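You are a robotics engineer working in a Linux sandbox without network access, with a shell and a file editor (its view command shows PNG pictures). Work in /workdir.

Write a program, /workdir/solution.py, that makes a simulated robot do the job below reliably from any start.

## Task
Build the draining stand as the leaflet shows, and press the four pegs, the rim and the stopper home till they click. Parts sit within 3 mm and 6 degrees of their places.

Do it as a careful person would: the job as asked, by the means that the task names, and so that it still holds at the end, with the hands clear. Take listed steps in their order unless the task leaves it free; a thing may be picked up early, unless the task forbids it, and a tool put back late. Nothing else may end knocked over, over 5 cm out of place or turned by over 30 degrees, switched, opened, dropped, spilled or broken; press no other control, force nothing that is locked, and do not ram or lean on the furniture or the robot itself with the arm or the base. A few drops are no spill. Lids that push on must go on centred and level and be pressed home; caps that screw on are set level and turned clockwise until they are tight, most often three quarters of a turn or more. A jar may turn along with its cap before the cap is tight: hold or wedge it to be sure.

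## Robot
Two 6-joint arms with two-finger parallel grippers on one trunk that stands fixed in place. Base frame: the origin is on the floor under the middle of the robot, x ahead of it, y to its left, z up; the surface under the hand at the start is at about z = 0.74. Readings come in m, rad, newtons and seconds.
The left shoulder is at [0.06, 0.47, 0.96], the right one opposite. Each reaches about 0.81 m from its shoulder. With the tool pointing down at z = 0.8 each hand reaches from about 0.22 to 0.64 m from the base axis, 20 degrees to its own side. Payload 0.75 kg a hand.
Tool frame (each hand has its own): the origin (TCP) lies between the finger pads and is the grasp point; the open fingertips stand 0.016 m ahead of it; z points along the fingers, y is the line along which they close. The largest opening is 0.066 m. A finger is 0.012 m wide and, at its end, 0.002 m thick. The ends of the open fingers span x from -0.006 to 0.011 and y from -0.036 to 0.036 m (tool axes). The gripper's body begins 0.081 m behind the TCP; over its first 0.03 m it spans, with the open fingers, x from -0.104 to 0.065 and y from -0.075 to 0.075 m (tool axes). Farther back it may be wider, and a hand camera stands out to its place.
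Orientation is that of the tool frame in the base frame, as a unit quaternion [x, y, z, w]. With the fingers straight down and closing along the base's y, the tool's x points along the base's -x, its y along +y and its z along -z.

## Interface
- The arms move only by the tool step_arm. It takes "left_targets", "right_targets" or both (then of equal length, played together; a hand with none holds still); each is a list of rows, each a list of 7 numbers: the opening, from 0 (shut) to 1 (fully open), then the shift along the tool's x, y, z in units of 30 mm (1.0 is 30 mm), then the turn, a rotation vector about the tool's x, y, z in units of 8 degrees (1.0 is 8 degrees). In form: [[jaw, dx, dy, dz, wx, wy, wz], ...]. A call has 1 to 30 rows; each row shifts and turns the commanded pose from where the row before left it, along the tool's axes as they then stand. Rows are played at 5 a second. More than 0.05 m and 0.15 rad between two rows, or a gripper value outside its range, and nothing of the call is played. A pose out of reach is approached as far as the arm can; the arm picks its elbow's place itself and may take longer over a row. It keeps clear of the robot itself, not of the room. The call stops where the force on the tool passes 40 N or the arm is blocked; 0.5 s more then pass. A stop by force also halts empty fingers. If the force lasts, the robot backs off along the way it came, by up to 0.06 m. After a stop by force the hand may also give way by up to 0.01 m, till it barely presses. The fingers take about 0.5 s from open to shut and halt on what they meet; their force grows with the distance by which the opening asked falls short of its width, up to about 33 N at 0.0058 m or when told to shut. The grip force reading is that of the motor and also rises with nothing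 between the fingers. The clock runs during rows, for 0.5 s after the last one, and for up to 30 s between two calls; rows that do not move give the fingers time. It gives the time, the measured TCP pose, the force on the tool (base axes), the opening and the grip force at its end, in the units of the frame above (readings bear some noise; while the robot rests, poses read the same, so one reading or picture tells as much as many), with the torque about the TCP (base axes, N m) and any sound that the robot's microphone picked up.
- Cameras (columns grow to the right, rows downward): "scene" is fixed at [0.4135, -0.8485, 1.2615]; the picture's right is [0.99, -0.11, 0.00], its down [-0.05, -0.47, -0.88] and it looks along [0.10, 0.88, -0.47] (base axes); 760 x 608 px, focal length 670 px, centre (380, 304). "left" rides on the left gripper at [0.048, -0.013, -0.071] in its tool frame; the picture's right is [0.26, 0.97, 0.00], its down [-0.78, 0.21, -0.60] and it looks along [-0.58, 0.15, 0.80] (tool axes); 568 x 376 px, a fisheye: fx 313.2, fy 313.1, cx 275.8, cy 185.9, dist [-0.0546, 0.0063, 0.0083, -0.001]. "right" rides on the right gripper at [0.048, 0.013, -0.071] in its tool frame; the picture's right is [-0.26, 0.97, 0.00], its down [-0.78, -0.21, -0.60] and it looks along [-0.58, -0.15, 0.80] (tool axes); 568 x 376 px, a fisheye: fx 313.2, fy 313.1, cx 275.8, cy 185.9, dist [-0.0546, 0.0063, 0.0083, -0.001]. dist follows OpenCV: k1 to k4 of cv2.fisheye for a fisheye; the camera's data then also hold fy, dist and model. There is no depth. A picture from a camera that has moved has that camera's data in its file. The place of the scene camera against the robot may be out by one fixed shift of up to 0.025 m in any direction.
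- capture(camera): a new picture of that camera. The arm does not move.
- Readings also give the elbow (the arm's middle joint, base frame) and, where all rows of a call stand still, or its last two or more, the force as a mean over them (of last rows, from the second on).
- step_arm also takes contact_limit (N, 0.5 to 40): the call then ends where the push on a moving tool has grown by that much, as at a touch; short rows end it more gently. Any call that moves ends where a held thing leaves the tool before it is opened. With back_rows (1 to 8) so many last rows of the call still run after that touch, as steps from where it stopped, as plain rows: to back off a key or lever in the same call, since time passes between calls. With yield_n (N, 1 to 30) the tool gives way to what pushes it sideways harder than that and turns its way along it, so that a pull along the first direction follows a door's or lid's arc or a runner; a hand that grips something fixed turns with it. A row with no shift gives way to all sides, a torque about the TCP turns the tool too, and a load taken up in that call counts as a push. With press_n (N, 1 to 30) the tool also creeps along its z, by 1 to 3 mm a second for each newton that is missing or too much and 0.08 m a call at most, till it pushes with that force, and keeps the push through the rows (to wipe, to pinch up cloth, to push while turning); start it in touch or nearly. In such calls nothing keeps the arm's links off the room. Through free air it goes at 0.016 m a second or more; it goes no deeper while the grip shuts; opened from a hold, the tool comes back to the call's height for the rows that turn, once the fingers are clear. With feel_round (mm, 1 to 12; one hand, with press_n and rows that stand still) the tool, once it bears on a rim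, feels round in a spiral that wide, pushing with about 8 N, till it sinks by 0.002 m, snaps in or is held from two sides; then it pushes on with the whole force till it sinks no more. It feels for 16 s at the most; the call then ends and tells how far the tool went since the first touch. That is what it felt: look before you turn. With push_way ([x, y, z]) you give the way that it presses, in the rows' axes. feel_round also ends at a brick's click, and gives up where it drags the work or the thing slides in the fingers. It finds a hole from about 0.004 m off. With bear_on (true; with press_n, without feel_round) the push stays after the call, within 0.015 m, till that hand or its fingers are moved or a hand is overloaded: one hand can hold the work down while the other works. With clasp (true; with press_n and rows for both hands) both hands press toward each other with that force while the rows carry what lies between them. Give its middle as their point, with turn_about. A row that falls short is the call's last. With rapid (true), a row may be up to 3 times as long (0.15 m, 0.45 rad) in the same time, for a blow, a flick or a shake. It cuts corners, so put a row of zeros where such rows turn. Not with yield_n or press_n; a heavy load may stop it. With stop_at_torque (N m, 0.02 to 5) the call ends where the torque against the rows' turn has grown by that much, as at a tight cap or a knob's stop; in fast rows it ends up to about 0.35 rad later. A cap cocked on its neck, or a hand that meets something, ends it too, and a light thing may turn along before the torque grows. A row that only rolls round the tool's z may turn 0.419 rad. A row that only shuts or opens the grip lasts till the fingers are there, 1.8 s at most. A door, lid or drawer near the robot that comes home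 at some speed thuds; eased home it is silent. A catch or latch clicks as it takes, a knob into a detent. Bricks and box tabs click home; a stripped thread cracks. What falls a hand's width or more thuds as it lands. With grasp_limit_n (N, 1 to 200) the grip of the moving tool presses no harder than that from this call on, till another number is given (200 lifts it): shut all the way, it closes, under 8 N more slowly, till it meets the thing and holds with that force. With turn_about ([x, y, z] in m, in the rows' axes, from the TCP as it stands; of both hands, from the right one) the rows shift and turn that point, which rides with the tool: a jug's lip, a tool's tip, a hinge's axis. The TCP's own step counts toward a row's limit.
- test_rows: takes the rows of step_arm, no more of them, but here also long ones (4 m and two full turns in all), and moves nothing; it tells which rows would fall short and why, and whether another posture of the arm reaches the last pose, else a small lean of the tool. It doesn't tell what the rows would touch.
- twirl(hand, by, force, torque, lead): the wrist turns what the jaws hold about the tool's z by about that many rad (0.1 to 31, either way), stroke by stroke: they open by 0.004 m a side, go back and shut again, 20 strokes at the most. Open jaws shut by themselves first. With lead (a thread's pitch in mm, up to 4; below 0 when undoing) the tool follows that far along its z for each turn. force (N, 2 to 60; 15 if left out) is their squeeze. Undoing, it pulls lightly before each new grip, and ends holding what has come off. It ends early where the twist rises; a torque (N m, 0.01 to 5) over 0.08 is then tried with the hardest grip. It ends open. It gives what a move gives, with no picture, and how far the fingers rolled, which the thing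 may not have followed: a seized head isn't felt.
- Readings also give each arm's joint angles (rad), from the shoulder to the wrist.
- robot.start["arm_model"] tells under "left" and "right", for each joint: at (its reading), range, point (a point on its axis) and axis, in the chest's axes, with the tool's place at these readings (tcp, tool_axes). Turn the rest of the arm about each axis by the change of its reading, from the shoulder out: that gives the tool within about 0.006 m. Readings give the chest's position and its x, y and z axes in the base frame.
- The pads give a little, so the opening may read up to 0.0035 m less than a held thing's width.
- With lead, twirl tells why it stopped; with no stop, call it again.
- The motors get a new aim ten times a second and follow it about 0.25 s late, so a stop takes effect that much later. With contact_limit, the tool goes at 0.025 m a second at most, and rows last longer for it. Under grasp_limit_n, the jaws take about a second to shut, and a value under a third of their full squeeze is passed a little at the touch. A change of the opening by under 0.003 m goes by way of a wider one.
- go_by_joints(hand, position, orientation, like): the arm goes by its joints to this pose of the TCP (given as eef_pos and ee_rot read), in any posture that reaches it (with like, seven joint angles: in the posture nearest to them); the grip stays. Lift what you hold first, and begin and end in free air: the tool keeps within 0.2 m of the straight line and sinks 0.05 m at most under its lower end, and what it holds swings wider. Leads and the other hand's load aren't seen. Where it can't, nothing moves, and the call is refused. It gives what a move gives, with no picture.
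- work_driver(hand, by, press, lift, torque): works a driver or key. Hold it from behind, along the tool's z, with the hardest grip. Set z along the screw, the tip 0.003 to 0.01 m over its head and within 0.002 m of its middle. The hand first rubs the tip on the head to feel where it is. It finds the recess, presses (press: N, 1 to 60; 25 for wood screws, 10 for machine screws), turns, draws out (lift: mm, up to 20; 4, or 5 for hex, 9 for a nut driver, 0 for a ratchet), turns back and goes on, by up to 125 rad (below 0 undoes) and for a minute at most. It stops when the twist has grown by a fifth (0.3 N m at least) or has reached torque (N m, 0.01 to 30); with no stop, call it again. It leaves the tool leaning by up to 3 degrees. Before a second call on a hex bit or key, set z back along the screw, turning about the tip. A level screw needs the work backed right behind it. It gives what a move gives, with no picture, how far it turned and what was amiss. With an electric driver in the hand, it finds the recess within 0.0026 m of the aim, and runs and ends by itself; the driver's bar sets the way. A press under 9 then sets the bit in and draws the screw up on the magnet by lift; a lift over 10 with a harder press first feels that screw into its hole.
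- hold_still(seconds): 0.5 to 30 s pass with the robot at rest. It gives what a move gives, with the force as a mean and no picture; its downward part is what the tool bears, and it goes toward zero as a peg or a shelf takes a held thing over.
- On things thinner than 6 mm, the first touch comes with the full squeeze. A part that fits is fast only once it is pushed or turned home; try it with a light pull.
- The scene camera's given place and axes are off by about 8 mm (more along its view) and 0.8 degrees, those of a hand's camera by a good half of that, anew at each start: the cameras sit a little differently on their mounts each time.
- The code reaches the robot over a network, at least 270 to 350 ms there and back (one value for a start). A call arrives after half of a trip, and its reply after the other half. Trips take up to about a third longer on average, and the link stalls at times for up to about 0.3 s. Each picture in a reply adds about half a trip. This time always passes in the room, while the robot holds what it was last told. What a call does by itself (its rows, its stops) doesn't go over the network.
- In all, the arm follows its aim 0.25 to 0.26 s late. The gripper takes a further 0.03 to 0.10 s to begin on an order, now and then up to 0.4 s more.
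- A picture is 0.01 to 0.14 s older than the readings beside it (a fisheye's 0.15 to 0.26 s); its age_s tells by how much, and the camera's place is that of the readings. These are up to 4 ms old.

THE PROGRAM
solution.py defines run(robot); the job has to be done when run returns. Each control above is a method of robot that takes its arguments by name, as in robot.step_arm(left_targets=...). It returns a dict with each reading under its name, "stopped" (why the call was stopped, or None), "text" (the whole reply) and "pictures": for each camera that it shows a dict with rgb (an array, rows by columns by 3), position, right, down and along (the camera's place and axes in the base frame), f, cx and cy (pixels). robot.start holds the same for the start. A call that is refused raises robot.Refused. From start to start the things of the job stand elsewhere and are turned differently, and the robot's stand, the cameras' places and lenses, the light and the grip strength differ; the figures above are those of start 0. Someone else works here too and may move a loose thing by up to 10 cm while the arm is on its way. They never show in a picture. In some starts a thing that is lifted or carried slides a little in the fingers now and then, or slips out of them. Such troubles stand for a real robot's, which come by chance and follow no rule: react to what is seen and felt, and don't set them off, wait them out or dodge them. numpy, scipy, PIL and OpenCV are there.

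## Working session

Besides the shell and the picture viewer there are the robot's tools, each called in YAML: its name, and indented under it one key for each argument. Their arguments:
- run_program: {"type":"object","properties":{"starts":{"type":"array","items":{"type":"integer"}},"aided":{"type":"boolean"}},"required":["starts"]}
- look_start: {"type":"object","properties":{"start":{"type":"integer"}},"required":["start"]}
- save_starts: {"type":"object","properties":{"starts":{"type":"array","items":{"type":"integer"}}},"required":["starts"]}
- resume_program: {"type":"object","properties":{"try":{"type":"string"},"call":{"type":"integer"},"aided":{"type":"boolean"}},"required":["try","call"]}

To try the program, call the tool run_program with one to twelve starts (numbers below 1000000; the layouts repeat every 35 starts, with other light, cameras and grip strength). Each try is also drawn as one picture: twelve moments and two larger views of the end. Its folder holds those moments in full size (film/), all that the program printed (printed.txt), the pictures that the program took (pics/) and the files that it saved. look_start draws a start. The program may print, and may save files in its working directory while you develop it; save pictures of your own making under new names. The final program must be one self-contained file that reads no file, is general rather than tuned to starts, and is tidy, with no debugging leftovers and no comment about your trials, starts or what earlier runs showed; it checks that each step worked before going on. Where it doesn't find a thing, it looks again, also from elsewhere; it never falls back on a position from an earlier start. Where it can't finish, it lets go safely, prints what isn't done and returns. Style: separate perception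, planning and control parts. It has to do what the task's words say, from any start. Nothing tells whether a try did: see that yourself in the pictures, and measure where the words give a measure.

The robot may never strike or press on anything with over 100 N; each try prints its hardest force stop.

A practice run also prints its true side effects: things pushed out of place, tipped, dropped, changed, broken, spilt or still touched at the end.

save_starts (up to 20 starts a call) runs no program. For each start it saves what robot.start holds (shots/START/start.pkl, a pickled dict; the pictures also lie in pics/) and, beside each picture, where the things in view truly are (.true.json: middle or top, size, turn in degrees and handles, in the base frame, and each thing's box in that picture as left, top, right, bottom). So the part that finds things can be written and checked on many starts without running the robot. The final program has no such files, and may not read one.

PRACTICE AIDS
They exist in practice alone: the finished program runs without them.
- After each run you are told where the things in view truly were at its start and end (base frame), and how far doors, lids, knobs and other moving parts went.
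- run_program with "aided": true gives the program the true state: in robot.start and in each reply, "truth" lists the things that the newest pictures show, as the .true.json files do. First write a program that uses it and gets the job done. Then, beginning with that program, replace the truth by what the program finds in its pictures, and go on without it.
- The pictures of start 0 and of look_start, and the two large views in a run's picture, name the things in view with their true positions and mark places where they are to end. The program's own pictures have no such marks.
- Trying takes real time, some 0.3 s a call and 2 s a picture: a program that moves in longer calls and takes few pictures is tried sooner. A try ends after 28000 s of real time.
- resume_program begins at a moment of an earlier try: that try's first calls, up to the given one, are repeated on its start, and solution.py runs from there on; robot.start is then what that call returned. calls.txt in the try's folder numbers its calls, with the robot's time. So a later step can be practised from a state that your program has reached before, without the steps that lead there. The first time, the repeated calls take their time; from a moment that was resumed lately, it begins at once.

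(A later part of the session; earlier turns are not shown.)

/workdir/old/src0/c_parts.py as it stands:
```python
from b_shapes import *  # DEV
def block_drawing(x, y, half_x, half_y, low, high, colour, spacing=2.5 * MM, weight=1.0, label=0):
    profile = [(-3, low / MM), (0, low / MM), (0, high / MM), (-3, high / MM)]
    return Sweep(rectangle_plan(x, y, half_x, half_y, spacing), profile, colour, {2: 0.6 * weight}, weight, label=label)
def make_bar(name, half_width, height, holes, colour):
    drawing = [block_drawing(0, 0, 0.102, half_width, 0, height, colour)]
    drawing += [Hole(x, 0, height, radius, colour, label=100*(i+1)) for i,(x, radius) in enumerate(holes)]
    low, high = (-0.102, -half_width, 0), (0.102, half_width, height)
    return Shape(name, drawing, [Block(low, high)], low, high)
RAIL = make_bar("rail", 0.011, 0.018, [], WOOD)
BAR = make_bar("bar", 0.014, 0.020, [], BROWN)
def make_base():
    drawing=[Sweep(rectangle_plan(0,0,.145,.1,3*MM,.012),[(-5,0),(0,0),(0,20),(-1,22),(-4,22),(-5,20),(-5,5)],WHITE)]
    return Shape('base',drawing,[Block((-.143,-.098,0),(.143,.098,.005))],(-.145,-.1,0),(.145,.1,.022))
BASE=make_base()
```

```bash
cd /workdir && cat src/j_grasping.py
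```

```text
from i_planning import *  # DEV
# ======================================================================================
# Planning, part 3: how to grip a thing so that it can be both picked up and put in its place.
# ======================================================================================

DOWNWARD = turn(EY * np.pi)
HOVER = 45 * MM
LEANS = np.r_[np.arange(-170, 181, 10), -45, 45, -135, 135] * DEG


@dataclass
class Grasp:
    """A pose of the tool in a thing's frame, and the opening with which the fingers come to it."""
    arm: Arm
    hold: Hold
    tool: np.ndarray
    gap: float
    cost: float = 0.0

    @property
    def width(self):
        return self.hold.width * MM


def spins(kind):
    """The turns about its axis after which a part fits as well as before."""
    count = 24 if kind.round else kind.folds
    return pose(rotation=about_z(np.arange(count) * 2 * np.pi / count))


def ends(kind):
    """The ways up in which a part fits: the sleeve's ends are alike."""
    return [np.eye(4)] + [pose(EZ * kind.shape.high[2], UPTURNED)] * (kind is SLEEVE)


def gripping(hold, leans, half_turns=0):
    """The poses of the tool, in a thing's frame, that take a hold at some leans."""
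    point = pose(np.array(hold.point) * MM, hold.axes @ about_z(half_turns * np.pi) @ about_y(leans) @ DOWNWARD)
    return point @ pose((-PINCH[0], 0, hold.depth * MM - FINGER_END))


def openings(hold):
    return [min((hold.width + spare) * MM, OPENING) for spare in (17, 9)]


def awkwardness(arm, tools, rise):
    """The cost of the postures at poses of the tool and straight above them; infinite where out of reach."""
    low, high = arm.solve(tools), arm.solve(shifted(tools, rise * EZ))
    fine = within_limits(arm, low) & within_limits(arm, high) & (tools[..., 2, 2] < -0.15) & (np.abs(tools[..., 2, 1]) < 0.85) \
        & (np.abs(high - low).max(axis=-1) < 0.7)
    lean = np.arccos(np.clip(-tools[..., 2, 2], -1, 1))
    return np.where(fine, strain(arm, np.nan_to_num(low)) + 0.3 * strain(arm, np.nan_to_num(high)) + 0.8 * lean ** 2, np.inf)


def tightness(room, tools, least):
    """The cost of having little room at poses of the tool and on the way up from them; infinite with less than the least."""
    def gaps_at(poses, heights):
        ladder = shifted(poses[:, None], np.outer(heights, HOVER * EZ))
        return room.clearance(room.arm.solve(ladder).reshape(-1, 6)).reshape(len(poses), -1)

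    gaps = gaps_at(tools, (0, 0.3, 1))
    fine = gaps.min(axis=1) > least
    if fine.any():
        fine[fine] = gaps_at(tools[fine], (0.15, 0.47, 0.65, 0.82)).min(axis=1) > least
    return np.where(fine, 0.5 * ramp(-gaps[:, 0], -4 * MM, 0) + 0.5 * ramp(-gaps[:, 1], -5 * MM, 0), np.inf)


def cheapest(room, tools, costs, least=0.8 * MM):
    """The index and the whole cost of the best among poses of the tool."""
    best = (None, np.inf)
    order = np.argsort(costs)[:np.isfinite(costs).sum()]
    for batch in np.array_split(order, len(order) // 4 + 1):
        if not len(batch) or costs[batch[0]] > best[1] - 0.3:
            break
        total = costs[batch] + tightness(room, tools[batch], least)
        if total.min() < best[1]:
            best = (batch[np.argmin(total)], total.min())
    return best


def release_gap(width):
    return min(width + 8 * MM, OPENING)


def choose_grasp(scene, arm, thing, places, source=None, holds=None, beat=np.inf):
    """The best grasp of a thing, at its pose or at source, with which it can be put at one of some places; None if there is none."""
    kind, source, families = thing.kind, thing.pose if source is None else source, []
    holds = holds or kind.holds + kind.fallen_holds * bool(source[2, 2] < 0.95)
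    for end, hold, half_turns in itertools.product(ends(kind), holds, range(2 if kind is BASE else 1)):
        tools = spins(kind) @ gripping(hold, LEANS, half_turns)[:, None]
        picks = source @ end @ tools
        pick_costs = awkwardness(arm, picks, HOVER)
        able = hold.cost + pick_costs.min(axis=1) < beat
        if able.any():
            puts = (places[:, None] @ tools[able, None]).reshape(able.sum(), -1, 4, 4) if len(places) else picks[able]
            put_costs = awkwardness(arm, puts, HOVER + kind.entry * MM) if len(places) else np.zeros(puts.shape[:2])
            families += [(hold.cost + costs[0].min() + costs[1].min(), hold, *poses, costs) for poses, costs in
                         zip(zip(picks[able], puts), zip(pick_costs[able], put_costs))]
    best, rooms = None, {}

    def room(gap, putting):
        if (gap, putting) not in rooms:
            rooms[gap, putting] = Room(scene, arm, gap, scene.stand() if putting and kind is BASE else (thing,), alone=True)
            rooms[gap, putting].obstacles += [] if putting else [(thing.shape, source)]
        return rooms[gap, putting]

    for least, hold, picks, puts, costs in sorted(families, key=lambda family: family[0]):
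        if least >= (best.cost - 0.4 if best else beat):
            break
        put_cost = cheapest(room(release_gap(hold.width * MM), True), puts, costs[1])[1] if len(places) else 0
        for narrow, gap in enumerate(openings(hold) if np.isfinite(put_cost) else ()):
            k, pick_cost = cheapest(room(gap, False), picks, costs[0])
            cost = hold.cost + pick_cost + put_cost + 0.3 * narrow
            if cost < (best.cost if best else beat):
                best = Grasp(arm, hold, inverse(source) @ picks[k], gap, cost)
    return best


def choose_placing(scene, thing, places, width):
    """Of the places for a held thing and their like turns, the one that its arm can best put it at; None if there is none."""
    arm, kind = thing.holder, thing.kind
    options = np.concatenate([(places[:, None] @ spins(kind) @ end).reshape(-1, 4, 4) for end in ends(kind)])
    tools = options @ inverse(thing.unknown.value)
    costs = awkwardness(arm, tools, HOVER + kind.entry * MM) + 0.05 * np.nan_to_num(np.abs(arm.solve(tools) - arm.joints).max(axis=1))
    k, _ = cheapest(Room(scene, arm, release_gap(width), load=False, alone=True), tools, costs, -1.5 * MM)
    return None if k is None else options[k]


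def best_grasp(scene, thing, places, source=None, holds=None, beat=np.inf):
    """The best grasp of a thing with either of the free arms."""
    best, at = None, (thing.pose if source is None else source)[:3, 3]
    for arm in sorted(scene.free_arms(), key=lambda each: norm(each.chain.shoulder - at)):
        best = choose_grasp(scene, arm, thing, places, source, holds, best.cost - 0.3 if best else beat) or best
    return best


# ======================================================================================
# Planning, part 4: where the base should stand for a step, and where things can be put aside.
# ======================================================================================


ELBOW_ROOM = Shape([], [Tube(0, 110, -50, 100)])        # kept free round a thing that is to be picked up


def gap_between(shape, place, bodies):
    """The distance of a thing from the nearest of some others."""
    points, gaps = carry(place, shape.skin[::2]), [1.0]
    for other, other_place in bodies:
        if norm(carry(other_place, other.middle) - carry(place, shape.middle)) < other.size + shape.size + 0.06:
            gaps.append(other.distance(carry(inverse(other_place), points)).min())
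    return min(gaps)


def lanes(scene, shift):
    """The room that the base sweeps on its way, ahead or back and then sideways, as obstacles."""
    block = carry(scene.base.pose, corners(*BASE.shape.high[:2] / MM, 0, 100) * MM)
    stops = [block, block + shift * EX, block + shift]
    return [(Shape([], [Hull(np.vstack(leg))]), np.eye(4)) for leg in zip(stops, stops[1:])]


def in_the_way(scene, shift):
    """The things that the base would run into."""
    swept, standing = lanes(scene, shift), lanes(scene, 0 * shift)
    return [thing for thing in scene.known(scene.mat, *scene.stand()) if not (thing.holder or thing.rests_on)
            and (gap := gap_between(thing.shape, thing.pose, swept)) < 5 * MM
            and gap < gap_between(thing.shape, thing.pose, standing) - 1 * MM]


def haul_grasp(scene, shift):
    """The best grasp of a wall of the base that lies across its way; pulling is better than pushing."""
    place = scene.base.pose
    facing = [unit(place[:3, :3] @ np.multiply(hold.point, (1, 1, 0))) @ unit(shift) for hold in WALL_HOLDS]
    holds = [replace(hold, cost=0.5 * (1 - way)) for hold, way in zip(WALL_HOLDS, facing) if abs(way) > 0.7]
    return best_grasp(scene, scene.base, shifted(place, shift)[None], holds=holds)


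def legs_of(shift):
    return [leg for leg in (shift * EX, shift * EY) if norm(leg)]


def can_haul(scene, shift):
    before, possible = scene.belief.state(), True
    with scene.without(in_the_way(scene, shift)):
        for leg in legs_of(shift):
            possible = possible and haul_grasp(scene, leg) is not None
            scene.shake(scene.stand(), np.zeros((6, 6)), pose(leg))
    scene.belief.restore(before)
    return possible


def seat_effort(scene, arm, step, earlier, shifts):
    """How awkward a step is at best after each of some shifts of the base, with only the stand and some earlier steps' parts in the way."""
    kind, efforts = step.part.kind, [np.full(len(shifts), 6.0)]
    turned = step.release_place @ spins(kind)[::2 if kind.round else 1, None]
    for hold in kind.holds:
        room = Room(scene, arm, release_gap(hold.width * MM), load=False, alone=True)
        room.obstacles = [(thing.shape, thing.pose) for thing in scene.stand()] + [(other.part.shape, other.place) for other in earlier]
        tools = (turned @ gripping(hold, LEANS[np.abs(LEANS) < 1.1])).reshape(-1, 4, 4)
        tools = shifted(tools[room.around(tools) > 0], shifts[:, None])
        efforts.append(hold.cost + awkwardness(arm, tools, HOVER + kind.entry * MM).min(axis=1, initial=np.inf))
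    return np.min(efforts, axis=0)


def choose_shift(scene, steps):
    """By how much the base is best slid for some steps; it is to stay on the mat."""
    slack = (inverse(scene.mat.pose) @ scene.base.pose)[0, 3] - BASE.shape.high[1] + MAT.shape.high[0] - 6 * MM
    backs = [0.0] + [way for way in (0.5 * slack, slack) if way > 0.025] if slack > -0.015 else [slack]
    sideways = [0.0] + [side * way for way in (0.03, 0.045, 0.07, 0.1, 0.13) for side in (1, -1)]
    shifts = np.array([(-x, y, 0) for x in backs for y in sideways])
    efforts = np.array([np.min([seat_effort(scene, arm, step, steps[:number], shifts) for arm in near_arms(scene, step.part)], axis=0)
                        for number, step in enumerate(steps)]) ** 2
    costs = efforts.max(axis=0) + 0.5 * efforts.mean(axis=0) + 0.8 * np.count_nonzero(shifts, axis=1)
    costs += [sum(np.inf if thing in scene.holders else 0.5 for thing in in_the_way(scene, shift)) for shift in shifts]
    return next((shifts[k] for k in np.argsort(costs) if np.isfinite(costs[k]) and can_haul(scene, shifts[k])), np.zeros(3))


def free_spots(scene, thing, rotations, keep_out, user):
    """Poses in which a thing would rest flat and clear of all else; first those that are handy for an arm that is to use it."""
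    shape, mat = thing.shape, scene.mat.pose
    bodies = scene.bodies(thing, scene.mat) + scene.surroundings() + lanes(scene, np.zeros(3))
    bringer, options = user if user in near_arms(scene, thing) else scene.other(user), []
    for x, y in itertools.product(np.arange(-0.14, 0.25, 0.025), np.arange(-0.5, 0.53, 0.025)):
        at = carry(mat, (x, y, 0))
        stretch = [max(norm((at - arm.chain.shoulder)[:2]) - 0.48, 0) for arm in (bringer, user)]
        options.append((np.dot((3, 2), stretch) + 0.6 * norm(at - thing.middle) + 0.6 * norm(at - scene.base.middle), at))
    for _, at in sorted(options, key=lambda option: option[0]):
        if min(other.distance(carry(inverse(place), at[None] + 10 * MM * EZ))[0] for other, place in bodies) < 30 * MM:
            continue
        for rotation in rotations:
            place = resting(shape, rotation, at[0], at[1], scene.level(at))
            outline = carry(place, corners(*(shape.high - shape.middle)[:2] / MM + 6, 0, shape.high[2] / MM) * MM)
            around = (outline[:, None] + corners(20, 20, 0, 0) * MM * (scene.level(at) < MAT_TOP)).reshape(-1, 3)
            on_table = carry(inverse(mat), outline)[:, 0].min() > -MAT.shape.high[0] - 5 * MM
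            if on_table and np.ptp(scene.level(around)) == 0 and gap_between(shape, place, bodies) > 24 * MM \
                    and gap_between(shape, place, keep_out) > 15 * MM:
                yield place


def staging_ways(thing):
    """The ways up in which a thing may be let go, none less upright than it is, each with the way up in which it then rests."""
    kind, upright = thing.kind, max(end[2, 2] * thing.pose[2, 2] for end in ends(thing.kind))
    ways = [(rest, rest) for number, rest in enumerate(kind.rests) if number == 0 or rest[2, 2] > upright - 0.3]
    return ways + [(about_x(kind.topples), UPRIGHT)] * bool(kind.topples and upright < 0.5)


def plan_staging(scene, thing, seat, keep_out=(), straight_on=False):
    """The cost, a grasp and a free spot for putting a thing aside; if it is to go straight on to its seat, the cost is that of both moves."""
    kind, user = thing.kind, min(scene.arms, key=lambda arm: norm(arm.chain.shoulder - seat[:3, 3]))
    best, least = (np.inf, None, None), best_grasp(scene, thing, ())
    for number, (way, rest) in enumerate(staging_ways(thing) if least else ()):
        yaws = [0] if kind.round and abs(way[2, 2]) > 0.9 else np.arange(0, 180 if way[2, 2] > 0.9 else 360, 30) * DEG
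        for place in itertools.islice(free_spots(scene, thing, about_z(np.array(yaws)) @ way, keep_out, user), 0, 150, 5):
            if best[0] < least.cost + 0.3:
                break
            level = scene.level(place[:3, 3])
            cost = 0.2 * number + 0.4 * (level < MAT_TOP) + 3 * max(norm(place[:3, 3] - user.chain.shoulder) - 0.6, 0)
            first = best_grasp(scene, thing, place[None], beat=best[0] - cost - 0.2)
            if first and straight_on:
                landed = resting(kind.shape, place[:3, :3] @ way.T @ rest, *carry(place, kind.shape.middle)[:2], level)
                second = best_grasp(scene, thing, seat[None], landed, beat=best[0] - cost - first.cost)
                cost += second.cost if second else np.inf
            if first and cost + first.cost < best[0]:
                best = (cost + first.cost, first, place)
    return best


def entangled(scene, thing):
    """Whether a loose thing lies on the base or against something else."""
    return not thing.rests_on and gap_between(thing.shape, thing.pose, scene.bodies(thing, scene.mat) + lanes(scene, np.zeros(3))) < 4 * MM


def crowding(scene, thing):
    """The fewest of its nearest neighbours without which a thing could be picked up."""
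    loose = [other for other in scene.known(thing, scene.mat, *scene.holders, *scene.stand()) if not other.holder]
    nearest = sorted(loose, key=lambda other: norm(other.middle - thing.middle))[:4]
    for group in (group for count in range(5) for group in itertools.combinations(nearest, count)):
        with scene.without(group):
            if best_grasp(scene, thing, (), beat=3):
                return group
    return ()


# ======================================================================================
# Planning, part 5: the steps of the leaflet.
# ======================================================================================


def feet_of(kind, place):
    """The points on which a part stands at a pose."""
    upturned = kind is SLEEVE and place[2, 2] < 0
    return carry(place, np.array(kind.feet) * MM + upturned * kind.shape.high[2] * EZ)


@dataclass(eq=False)
class Step:
    """A part and its seat on the base. The parts of the carriers form that seat."""
    base: Thing
    part: Thing
    seat: np.ndarray
    carriers: tuple = ()
    clicked: bool = False
    presses: int = 0            # how often the part has been pushed with all the force that is used

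    @property
    def done(self):
        return self.part.rests_on is self.base

    @property
    def place(self):
        """Where the part belongs, given how the carriers have come to sit."""
        drifts = [step.part.middle - carry(step.place, step.part.shape.middle) for step in self.carriers]
        return shifted(self.base.pose @ self.seat, np.mean(drifts or [np.zeros(3)], axis=0).clip(-1.5 * MM, 1.5 * MM) * (1, 1, 0))

    @property
    def release_place(self):
        return shifted(self.place, self.part.kind.drop * MM * EZ)

    def errors(self):
        """How far the part's feet are beside their places, how far the higher one is above its place, and how much it leans."""
        kind, place = self.part.kind, self.part.pose
        feet, homes = feet_of(kind, place), feet_of(kind, self.place)
        offsets = min(feet - homes, feet - homes[::-1], key=norm)
        lean = angle_between(place[:3, 2] * (np.sign(place[2, 2]) if kind is SLEEVE else 1), EZ)
        return np.linalg.norm(offsets[:, :2], axis=1).max(), offsets[:, 2].max(), lean

    @property
    def height(self):
        return self.errors()[1]

    @property
    def engaged(self):
        """Whether the part has passed the mouth of its seat."""
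        beside, above, lean = self.errors()
        return beside < 5 * MM and above < (self.part.kind.entry - 4) * MM and lean < 8 * DEG

    @property
    def home(self):
        beside, above, lean = self.errors()
        return beside < 2.8 * MM and abs(above) < 2.8 * MM and lean < 5 * DEG

    @property
    def fast(self):
        """Whether a part that clicks has done so, or has stood several hard pushes without."""
        return self.clicked or not self.part.kind.clicks or self.presses >= 3

    def tool(self, turned, height):
        """The tool's pose that holds the part some millimetres above its seat, turned as it is in a given pose."""
        kind = self.part.kind
        shift = feet_of(kind, self.place).mean(axis=0) - feet_of(kind, turned).mean(axis=0) + height * MM * EZ
        return shifted(turned, shift) @ inverse(self.part.unknown.value)

    def nearest_place(self):
        """Of the like poses in which the part is home, the one nearest to its present pose."""
        kind, now = self.part.kind, self.part.pose
        end = max(ends(kind), key=lambda option: option[2, 2] * now[2, 2])
        if kind.round:
            return pose((self.place @ end)[:3, 3], turn_between(now[:3, 2], end[:3, 2]) @ now[:3, :3])
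        return min(self.place @ spins(kind), key=lambda option: norm(difference(option, now)[3:]))


def near_arms(scene, thing):
    """The arm that holds a thing; else the nearest to it, and the other one too if it is about as near."""
    if thing.holder:
        return [thing.holder]
    reach = {arm: norm(arm.chain.shoulder - thing.middle) for arm in scene.arms}
    return [arm for arm in sorted(reach, key=reach.get) if reach[arm] < min(reach.values()) + 0.15]


def leaflet(scene):
    """The steps in the leaflet's order, in three stretches; for each stretch the base may stand elsewhere."""
    def steps(parts, seats, carriers=()):
        shoulder = near_arms(scene, parts[0])[0].chain.shoulder
        parts = sorted(parts, key=lambda part: (not part.found, norm(part.middle - scene.base.middle)))
        seats = sorted(seats, key=lambda place: -norm((scene.base.pose @ place)[:3, 3] - shoulder))
        return [Step(scene.base, part, place, carriers) for part, place in zip(parts, seats)]

    rails, sleeve, bar = steps(scene.rails, RAIL_SEATS), steps([scene.sleeve], [SLEEVE_SEAT]), steps([scene.bar], [BAR_SEAT])
    return [rails + steps(scene.hoops, HOOP_SEATS, rails),
            steps([scene.grid], [GRID_SEAT]) + sleeve + steps([scene.rim], [RIM_SEAT], sleeve) + steps([scene.stopper], [STOPPER_SEAT]),
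            bar + steps(scene.pegs, PEG_SEATS, bar)]
```

```bash
cd /workdir && cat src/c_parts.py
```

```text
from b_shapes import *  # DEV
# ======================================================================================
# The kit and the gripper, in millimetres.
# ======================================================================================


def slab(half_x, half_y, low, high, colour, spacing=3.1, x=0, y=0, outline=(OUTLINE, 1.0), crease=0.6):
    profile = [(-3, low), (0, low), (0, high), (-3, high)]
    return Sweep(rectangle(half_x, half_y, spacing, 0, x, y), profile, colour, {2: crease} if crease else None, outline)


def mat_shape(half_x=158.8, half_y=398.0, thickness=12.0):
    return Shape([slab(half_x, half_y, -thickness, 0, BLUE, 6.3, crease=0)], [Block(half_x, half_y, -thickness, 0)])


def hoop_holder_shape(half_x=50.0, half_y=105.0, wall=30.0, height=22.0):
    middles = (wall / 2 - half_x, half_x - wall / 2)
    return Shape([slab(wall / 2, half_y, 0, height, WOOD, 3.3, x) for x in middles],
                 [Block(wall / 2, half_y, 0, height, x) for x in middles] + [Block(half_x, half_y, 0, 4)])


def peg_holder_shape(half_x=25.0, half_y=95.0, height=22.0):
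    return Shape([slab(half_x, half_y, 0, height, WOOD, 3.3)], [Block(half_x, half_y, 0, height)])


def base_shape(half_x=145.0, half_y=100.0, corner=13.0, wall=17.0, undercut=3.1, floor=6.5,
               row_x=-33.9, rail_y=36.7, bar_y=-62.0, stud=3.7, stud_top=19.6,
               cup_x=103.9, cup_y=44.8, cup=32.6, cup_bore=28.6, cup_top=19.4,
               spout_x=103.8, spout_y=-54.7, spout_bore=4.0, spout_top=19.3):
    studs = [(row_x + end, y) for end in (-92, 92) for y in (rail_y - 35, rail_y + 35, bar_y)] + [(cup_x, cup_y)]
    side = [(-5, 0), (-undercut, 0), (0, wall - 2), (-1, wall), (-4, wall)]
    drawing = [Sweep(rectangle(half_x, half_y, 3.1, corner), side, WHITE),
               Sweep(circle(60, cup_x, cup_y), [(cup, floor), (cup, cup_top), (cup_bore, cup_top), (cup_bore, floor)],
                     WHITE, {1: 0.4, 2: 0.4}, None),
               Holes([(spout_x, spout_y, spout_top)], EZ, spout_bore, WHITE, count=24)]
    drawing += [Sweep(circle(10, x, y), [(stud, floor), (stud, stud_top), (0, stud_top)], WHITE, {1: 0.3}, None) for x, y in studs]
    solids = [Block(half_x - 4, half_y - 4, 0, floor), Tube(cup_bore, cup, 0, cup_top, cup_x, cup_y),
              Tube(0, 7, 0, spout_top - 1, spout_x, spout_y)]
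    solids += [Block(2, half_y - 5, 3, wall - 0.5, side * (half_x - 2.5)) for side in (1, -1)]
    solids += [Block(half_x - 5, 2, 3, wall - 0.5, 0, side * (half_y - 2.5)) for side in (1, -1)]
    return Shape(drawing, solids + [Tube(0, 4, 0, stud_top, x, y) for x, y in studs])


def drilled_shape(half_y, height, holes, hole, end_hole, sunk, colour):
    mouths = Holes([(x, 0, height - sunk) for x in (*holes, -92, 92)], EZ, [hole] * len(holes) + [end_hole] * 2, colour)
    return Shape([slab(102, half_y, 0, height, colour, 2.6), mouths], [Block(102, half_y, 0, height)])


RAIL_HOLES = (-70, -42, -14, 14, 42, 70)
BAR_HOLES = (-66, -22, 22, 66)


def rail_shape(half_y=11.0, height=18.0, hole=4.36, end_hole=4.33, sunk=1.0):
    return drilled_shape(half_y, height, RAIL_HOLES, hole, end_hole, sunk, WOOD)


def bar_shape(half_y=14.0, height=20.0, hole=6.32, end_hole=4.35, sunk=0.7):
    return drilled_shape(half_y, height, BAR_HOLES, hole, end_hole, sunk, BROWN)


def hoop_shape(half=35.0, wire=4.0, top=90.0):
    spring = top - wire - half
    leg, angle = np.linspace(3, spring, 20), np.linspace(0, np.pi, 42)[1:-1]
    line = np.vstack([np.c_[0 * leg - half, 0 * leg, leg], np.c_[-half * np.cos(angle), 0 * angle, spring + half * np.sin(angle)],
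                      np.c_[0 * leg + half, 0 * leg, leg[::-1]]])
    feet = [Sweep(circle(10, x), [(0, 0), (wire - 1, 0), (wire, 1)], GREEN) for x in (-half, half)]
    return Shape([Wire(line, wire, GREEN)] + feet, [Beads(line, wire)])


def peg_shape(shaft=6.0, cap=6.9, cap_low=85.0, cap_high=96.5, tip=3.9, length=100.0, point=4.5):
    return Shape([Sweep(circle(16), [(0, 0), (point, 0), (shaft, 2), (shaft, cap_low)], WOOD),
                  Sweep(circle(20), [(shaft, cap_low), (cap, cap_low), (cap, cap_high), (tip, length), (0, length)], GREEN)],
                 [Tube(0, shaft, 0, length - 2), Tube(0, cap, cap_low, cap_high), Tube(0, tip, 0, length)])


def grid_shape(radius=24.5, ring=20.0, hub=8.8, bore=4.5, height=7.8):
    return Shape([Sweep(circle(56), [(ring, 0), (radius, 0), (radius, height), (ring, height)], GREEN, {2: 0.5}),
                  Sweep(circle(40), [(radius, height), (ring, height), (ring, 0)], GREEN, {1: 0.6}, None),
                  Sweep(circle(20), [(hub, 0), (hub, height), (bore, height), (bore, 0)], GREEN, {1: 0.5, 2: 1.0}, None)],
                 [Tube(0, radius, 0, height - 0.5)])


def sleeve_shape(radius=28.5, bore=25.5, height=85.0, first_row=20.5, row_pitch=11.0, spot=2.0):
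    bearings = [(k + row / 2) * 2 * np.pi / 18 for row in range(5) for k in range(18)]
    axes = np.c_[np.cos(bearings), np.sin(bearings), np.zeros(90)]
    centres = radius * axes + np.outer(np.repeat(first_row + row_pitch * np.arange(5), 18), EZ)
    wall = [(bore, 1), (bore, 0), (radius, 0), (radius, height), (bore, height), (bore, height - 1)]
    return Shape([Sweep(circle(64), wall, STEEL, {1: 0.5, 2: 0.5, 3: 1.0, 4: 1.0}, (SEAM, 0.25)),
                  Holes(centres, axes, spot, STEEL, SPOT, 0.7, 4)], [Tube(bore, radius, 0, height)])


def rim_shape(flange=28.8, spigot=25.0, bore=22.0, shoulder=7.3, height=15.4):
    profile = [(bore, 1), (bore, 0), (spigot, 0), (spigot, shoulder), (flange, shoulder), (flange, height), (bore, height), (bore, 1)]
    return Shape([Sweep(circle(56), profile, GREEN, {5: 0.6}, (OUTLINE, 1.0)),
                  Sweep(circle(48), [(flange, height), (bore, height), (bore, 0)], GREEN, {1: 0.7}, None)],
                 [Tube(bore, spigot, 0, height), Tube(bore, flange, shoulder, height)])


def stopper_shape(radius=12.0, top=9.6, height=20.0, shoulder=17.6, bore=7.3):
    return Shape([Sweep(circle(36), [(bore, 0), (radius, 0), (radius, shoulder), (top, height), (0, height)], BLACK),
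                  Holes([(0, 0, 0)], -EZ, bore, BLACK, weight=0.7)], [Tube(0, radius, 0, shoulder), Tube(0, top, 0, height)])


UPRIGHT, ON_SIDE, UPTURNED = about_x(0), about_x(np.pi / 2), about_x(np.pi)


@dataclass
class Hold:
    """A place to grip a thing: a point on it, the width there, and how far past it the fingertips go.

    The fingers close along the y of the hold's axes. They come down its z, or lean about its y.
    From a shallow hold they sink on a little, as far as what lies under the thing lets them.
    """
    point: tuple
    width: float
    depth: float
    cost: float = 0.0
    axes: np.ndarray = field(default_factory=UPRIGHT.copy)

    @property
    def shallow(self):
        return self.depth < 2


@dataclass(eq=False)
class Kind:
    """A kind of thing. folds: how often it looks the same in a turn about z (0: round)."""
    name: str
    shape: Shape
    colour: int
    folds: int
    rests: tuple = (UPRIGHT,)           # how it may lie on a level surface, the handiest way first
    holds: tuple = ()
    fallen_holds: tuple = ()            # further ones, for when it does not stand upright
    entry: float = 0.0                  # mm from where it first meets its seat to where it is home
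    clicks: bool = False
    feet: tuple = ((0, 0, 0),)          # the points that have to meet the seat
    drop: float = 0.0                   # mm above its seat at which the fingers have no more room and let go
    topples: float = 0.0                # a tilt from which it falls upright, if it cannot be turned back otherwise

    @property
    def round(self):
        return self.folds in (0, 18)


def bar_kind(name, shape, colour):
    """A bar is gripped across, best in its middle; by its top alone where it lies close to the mat's edge."""
    width, height = 2 * shape.high[1] / MM, shape.high[2] / MM
    holds = (*(Hold((x, 0, height / 2 + 1), width, 5, abs(x) / 25) for x in (0, -14, 14, -28, 28, -42, 42)),
             *(Hold((x, 0, height - 1.5), width, 2.5, 1.2 + abs(x) / 20) for x in (0, -14, 14)))
    fallen = tuple(Hold((x, -side * (width / 2 - 4), height / 2), height, 3, abs(x) / 25, about_x(side * np.pi / 2))
                   for x in (0, -28, 28) for side in (1, -1))
    return Kind(name, shape, colour, 2, (UPRIGHT, ON_SIDE), holds, fallen, 14, feet=((-92, 0, 0), (92, 0, 0)), topples=40 * DEG)


def hoop_kind():
    """A hoop is gripped at its top; a fallen one by a leg, or else anywhere round its wire."""
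    holds = tuple(Hold((0, 0, 86), 8, 7, abs(roll) / 70, about_x(roll * DEG)) for roll in (0, -18, 18, -32, 32))
    leg = about_y(np.pi / 2)
    stations = (((35, 0, 50), leg, 1.0), ((35, 0, 22), leg, 1.6), ((24.7, 0, 75.7), about_y(np.pi / 4), 1.6), ((0, 0, 86), UPRIGHT, 1.6))
    fallen = (*(Hold(point, 8, 1.5, cost, axes @ about_x(k * np.pi / 4)) for point, axes, cost in stations for k in range(8)),
              *(Hold((35, 0, 50), 8, -1.5, 1.1, leg @ about_x(side * np.pi / 2)) for side in (1, -1)))
    return Kind("hoop", hoop_shape(), GREEN, 2, (ON_SIDE,), holds, fallen, 17.5, feet=((-35, 0, 0), (35, 0, 0)))


MAT = Kind("mat", mat_shape(), BLUE, 2)
HOOP_HOLDER = Kind("hoop holder", hoop_holder_shape(), WOOD, 2)
PEG_HOLDER = Kind("peg holder", peg_holder_shape(), WOOD, 2)
BASE = Kind("base", base_shape(), WHITE, 1)
RAIL, BAR, HOOP = bar_kind("rail", rail_shape(), WOOD), bar_kind("peg bar", bar_shape(), BROWN), hoop_kind()
PEG = Kind("peg", peg_shape(), WOOD, 0, (ON_SIDE,), (Hold((0, 0, 91), 13.8, 4), Hold((0, 0, 74), 12, 4, 0.2)),
           (Hold((0, 0, 74), 12, 0.5, 0.6), *(Hold((0, 0, z), 12, 3, 1.0) for z in (55, 35, 15))), 16, True)
GRID = Kind("grid", grid_shape(), GREEN, 0, holds=(Hold((0, 0, 4.8), 49, 2.5), Hold((0, 0, 7.3), 49, 2.5, 0.3)), entry=14, drop=11.5)
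SLEEVE = Kind("sleeve", sleeve_shape(), STEEL, 18, (UPRIGHT, ON_SIDE), (Hold((0, 0, 72), 57, 6), Hold((0, 0, 52), 57, 6, 0.3)), entry=14)
RIM = Kind("rim", rim_shape(), GREEN, 0, (UPRIGHT, UPTURNED), (Hold((0, 0, 12), 57.6, 3),), (Hold((0, 0, 11), 57.6, 1),), 7.5, True, topples=72 * DEG)
STOPPER = Kind("stopper", stopper_shape(), BLACK, 0, (UPRIGHT, ON_SIDE, UPTURNED), (Hold((0, 0, 12), 24, 4),), entry=14, clicks=True)

CARRIERS = (BASE, HOOP_HOLDER, PEG_HOLDER)

WALL_HOLDS = [Hold((x, y, 12.5), 4, 3.5, axes=about_z(facing)) for x, y, facing in
              ((0, -97.5, 0), (0, 97.5, 0), (-143, 0, np.pi / 2), (143, 0, np.pi / 2))]

# In the mat's frame: the room that the leaflet on its easel may take up, the wall, the side table and the table's front edge.
EASEL = Shape([], [Block(150, 215, -12, 70, 365), Block(130, 215, -12, 290, 385)])
SURROUNDINGS = (EASEL, Shape([], [Block(900, 100, -12, 900, 0, 702)]), Shape([], [Block(500, 200, -12, 130, 350, -785)]))
TABLE_FRONT = -0.18

# How the kit is laid out: roughly where the mat lies, the base and the holders on the mat, the hoops and pegs in their holders.
MAT_PLACE = pose((0.48, 0.05, 0.752))
BASE_PLACE = flat_pose(0.0457, 0, 0, -np.pi / 2)
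HOOP_HOLDER_PLACE, PEG_HOLDER_PLACE = pose((0.0707, 0.2798, 0)), pose((0.1057, -0.2797, 0))
HOOP_SLOTS = [pose((0, (36 * k - 90) * MM, 4 * MM)) for k in range(6)]
PEG_SLOTS = [pose((0, (67.5 - 45 * k) * MM, 4 * MM)) for k in range(4)]

# Where the parts belong, in the frame of the base.
FLOOR, ROW_X, RAIL_Y, BAR_Y, CUP, SPOUT = 6.8, -34.1, 36.8, -61.8, (103.9, 44.8), (103.8, -54.7)


def seat(x, y, z, yaw=0.0):
    return flat_pose(x * MM, y * MM, z * MM, yaw)


RAIL_SEATS = [seat(ROW_X, RAIL_Y + side, FLOOR) for side in (35, -35)]
HOOP_SEATS = [seat(ROW_X + x, RAIL_Y, FLOOR + 0.7, np.pi / 2) for x in RAIL_HOLES[::-1]]
GRID_SEAT = SLEEVE_SEAT = seat(*CUP, FLOOR)
RIM_SEAT = seat(*CUP, FLOOR + 77.5)
STOPPER_SEAT = seat(*SPOUT, FLOOR)
BAR_SEAT = seat(ROW_X, BAR_Y, FLOOR)
PEG_SEATS = [seat(ROW_X + x, BAR_Y, FLOOR + 3.9) for x in BAR_HOLES]

TABLE_TOP = 0.74
MAT_TOP = TABLE_TOP + 0.012

OPENING = 0.066
FINGER_END = 15.6 * MM
PINCH = np.array([4, 0, 11]) * MM       # the middle of the fingertips' pads in the tool's frame


def corners(half_x, half_y, low, high, x=0, y=0):
    return np.array(list(itertools.product((x - half_x, x + half_x), (y - half_y, y + half_y), (low, high))), float)


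def finger_hulls(gap):
    """Both fingers as the corners of convex pieces, in the tool's frame."""
    middle = [(x, y, -35) for x in (-19.2, 19.1) for y in (5, 24)]
    wedge = [(x, y, 15.6) for x in (-1, 8.9) for y in (0, 2)] + middle
    angle = np.arange(12) * np.pi / 6
    bulge = [(x, y, z) for x, z in (*zip(15 + 13.5 * np.cos(angle), -51.5 + 13.5 * np.sin(angle)), (23.1, -44)) for y in (7, 26.2)]
    root = middle + [(x, y, -85) for x in (-30, 20) for y in (7, 26.2)]
    return [(np.array(piece) * MM + (0, gap / 2, 0)) * (1, side, 1) for piece in (wedge, bulge, root) for side in (1, -1)]


def body_hulls(side):
    """The slide, the housing, the motor and the hand's camera; side is 1 for the left hand."""
    camera = [(x, (y - 14) * side, z) for x, z in ((65, -80), (52, -69), (54, -93), (24, -84), (24, -90)) for y in (-10, 10)]
    return [corners(*box) * MM for box in ((24, 72, -111, -81), (29, 24, -140, -83, -75), (32, 32, -200, -111))] + [np.array(camera) * MM]


class FingerEdges:
    """The outlines of the open fingers as their own camera sees them."""

    def edges(self, eye):
        lines = (((8.87, 2.1, 15.6), (19.1, 24, -35), 14, (0, 1, 1)), ((8.87, 0.07, 15.6), (-1, 0.07, 15.6), 5, (0, -1, 1)),
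                 ((-1, 0.07, 15.6), (-19, 5, -35), 14, (0, -1, 0)))
        pieces = []
        for (a, b, count, outward), side in itertools.product(lines, (1, -1)):
            mirror, way = np.array([1, side, 1]), np.subtract(b, a)
            points = (a + np.linspace(0.1, 0.85, count)[:, None] * way) * MM + (0, OPENING / 2, 0)
            pieces.append(Edges.of(points * mirror, unit(way) * mirror, -unit(outward) * mirror, BLACK, OUTLINE))
        return pieces


FINGERS = Shape([FingerEdges()], [Block(1, 1, -200, -199)])
```

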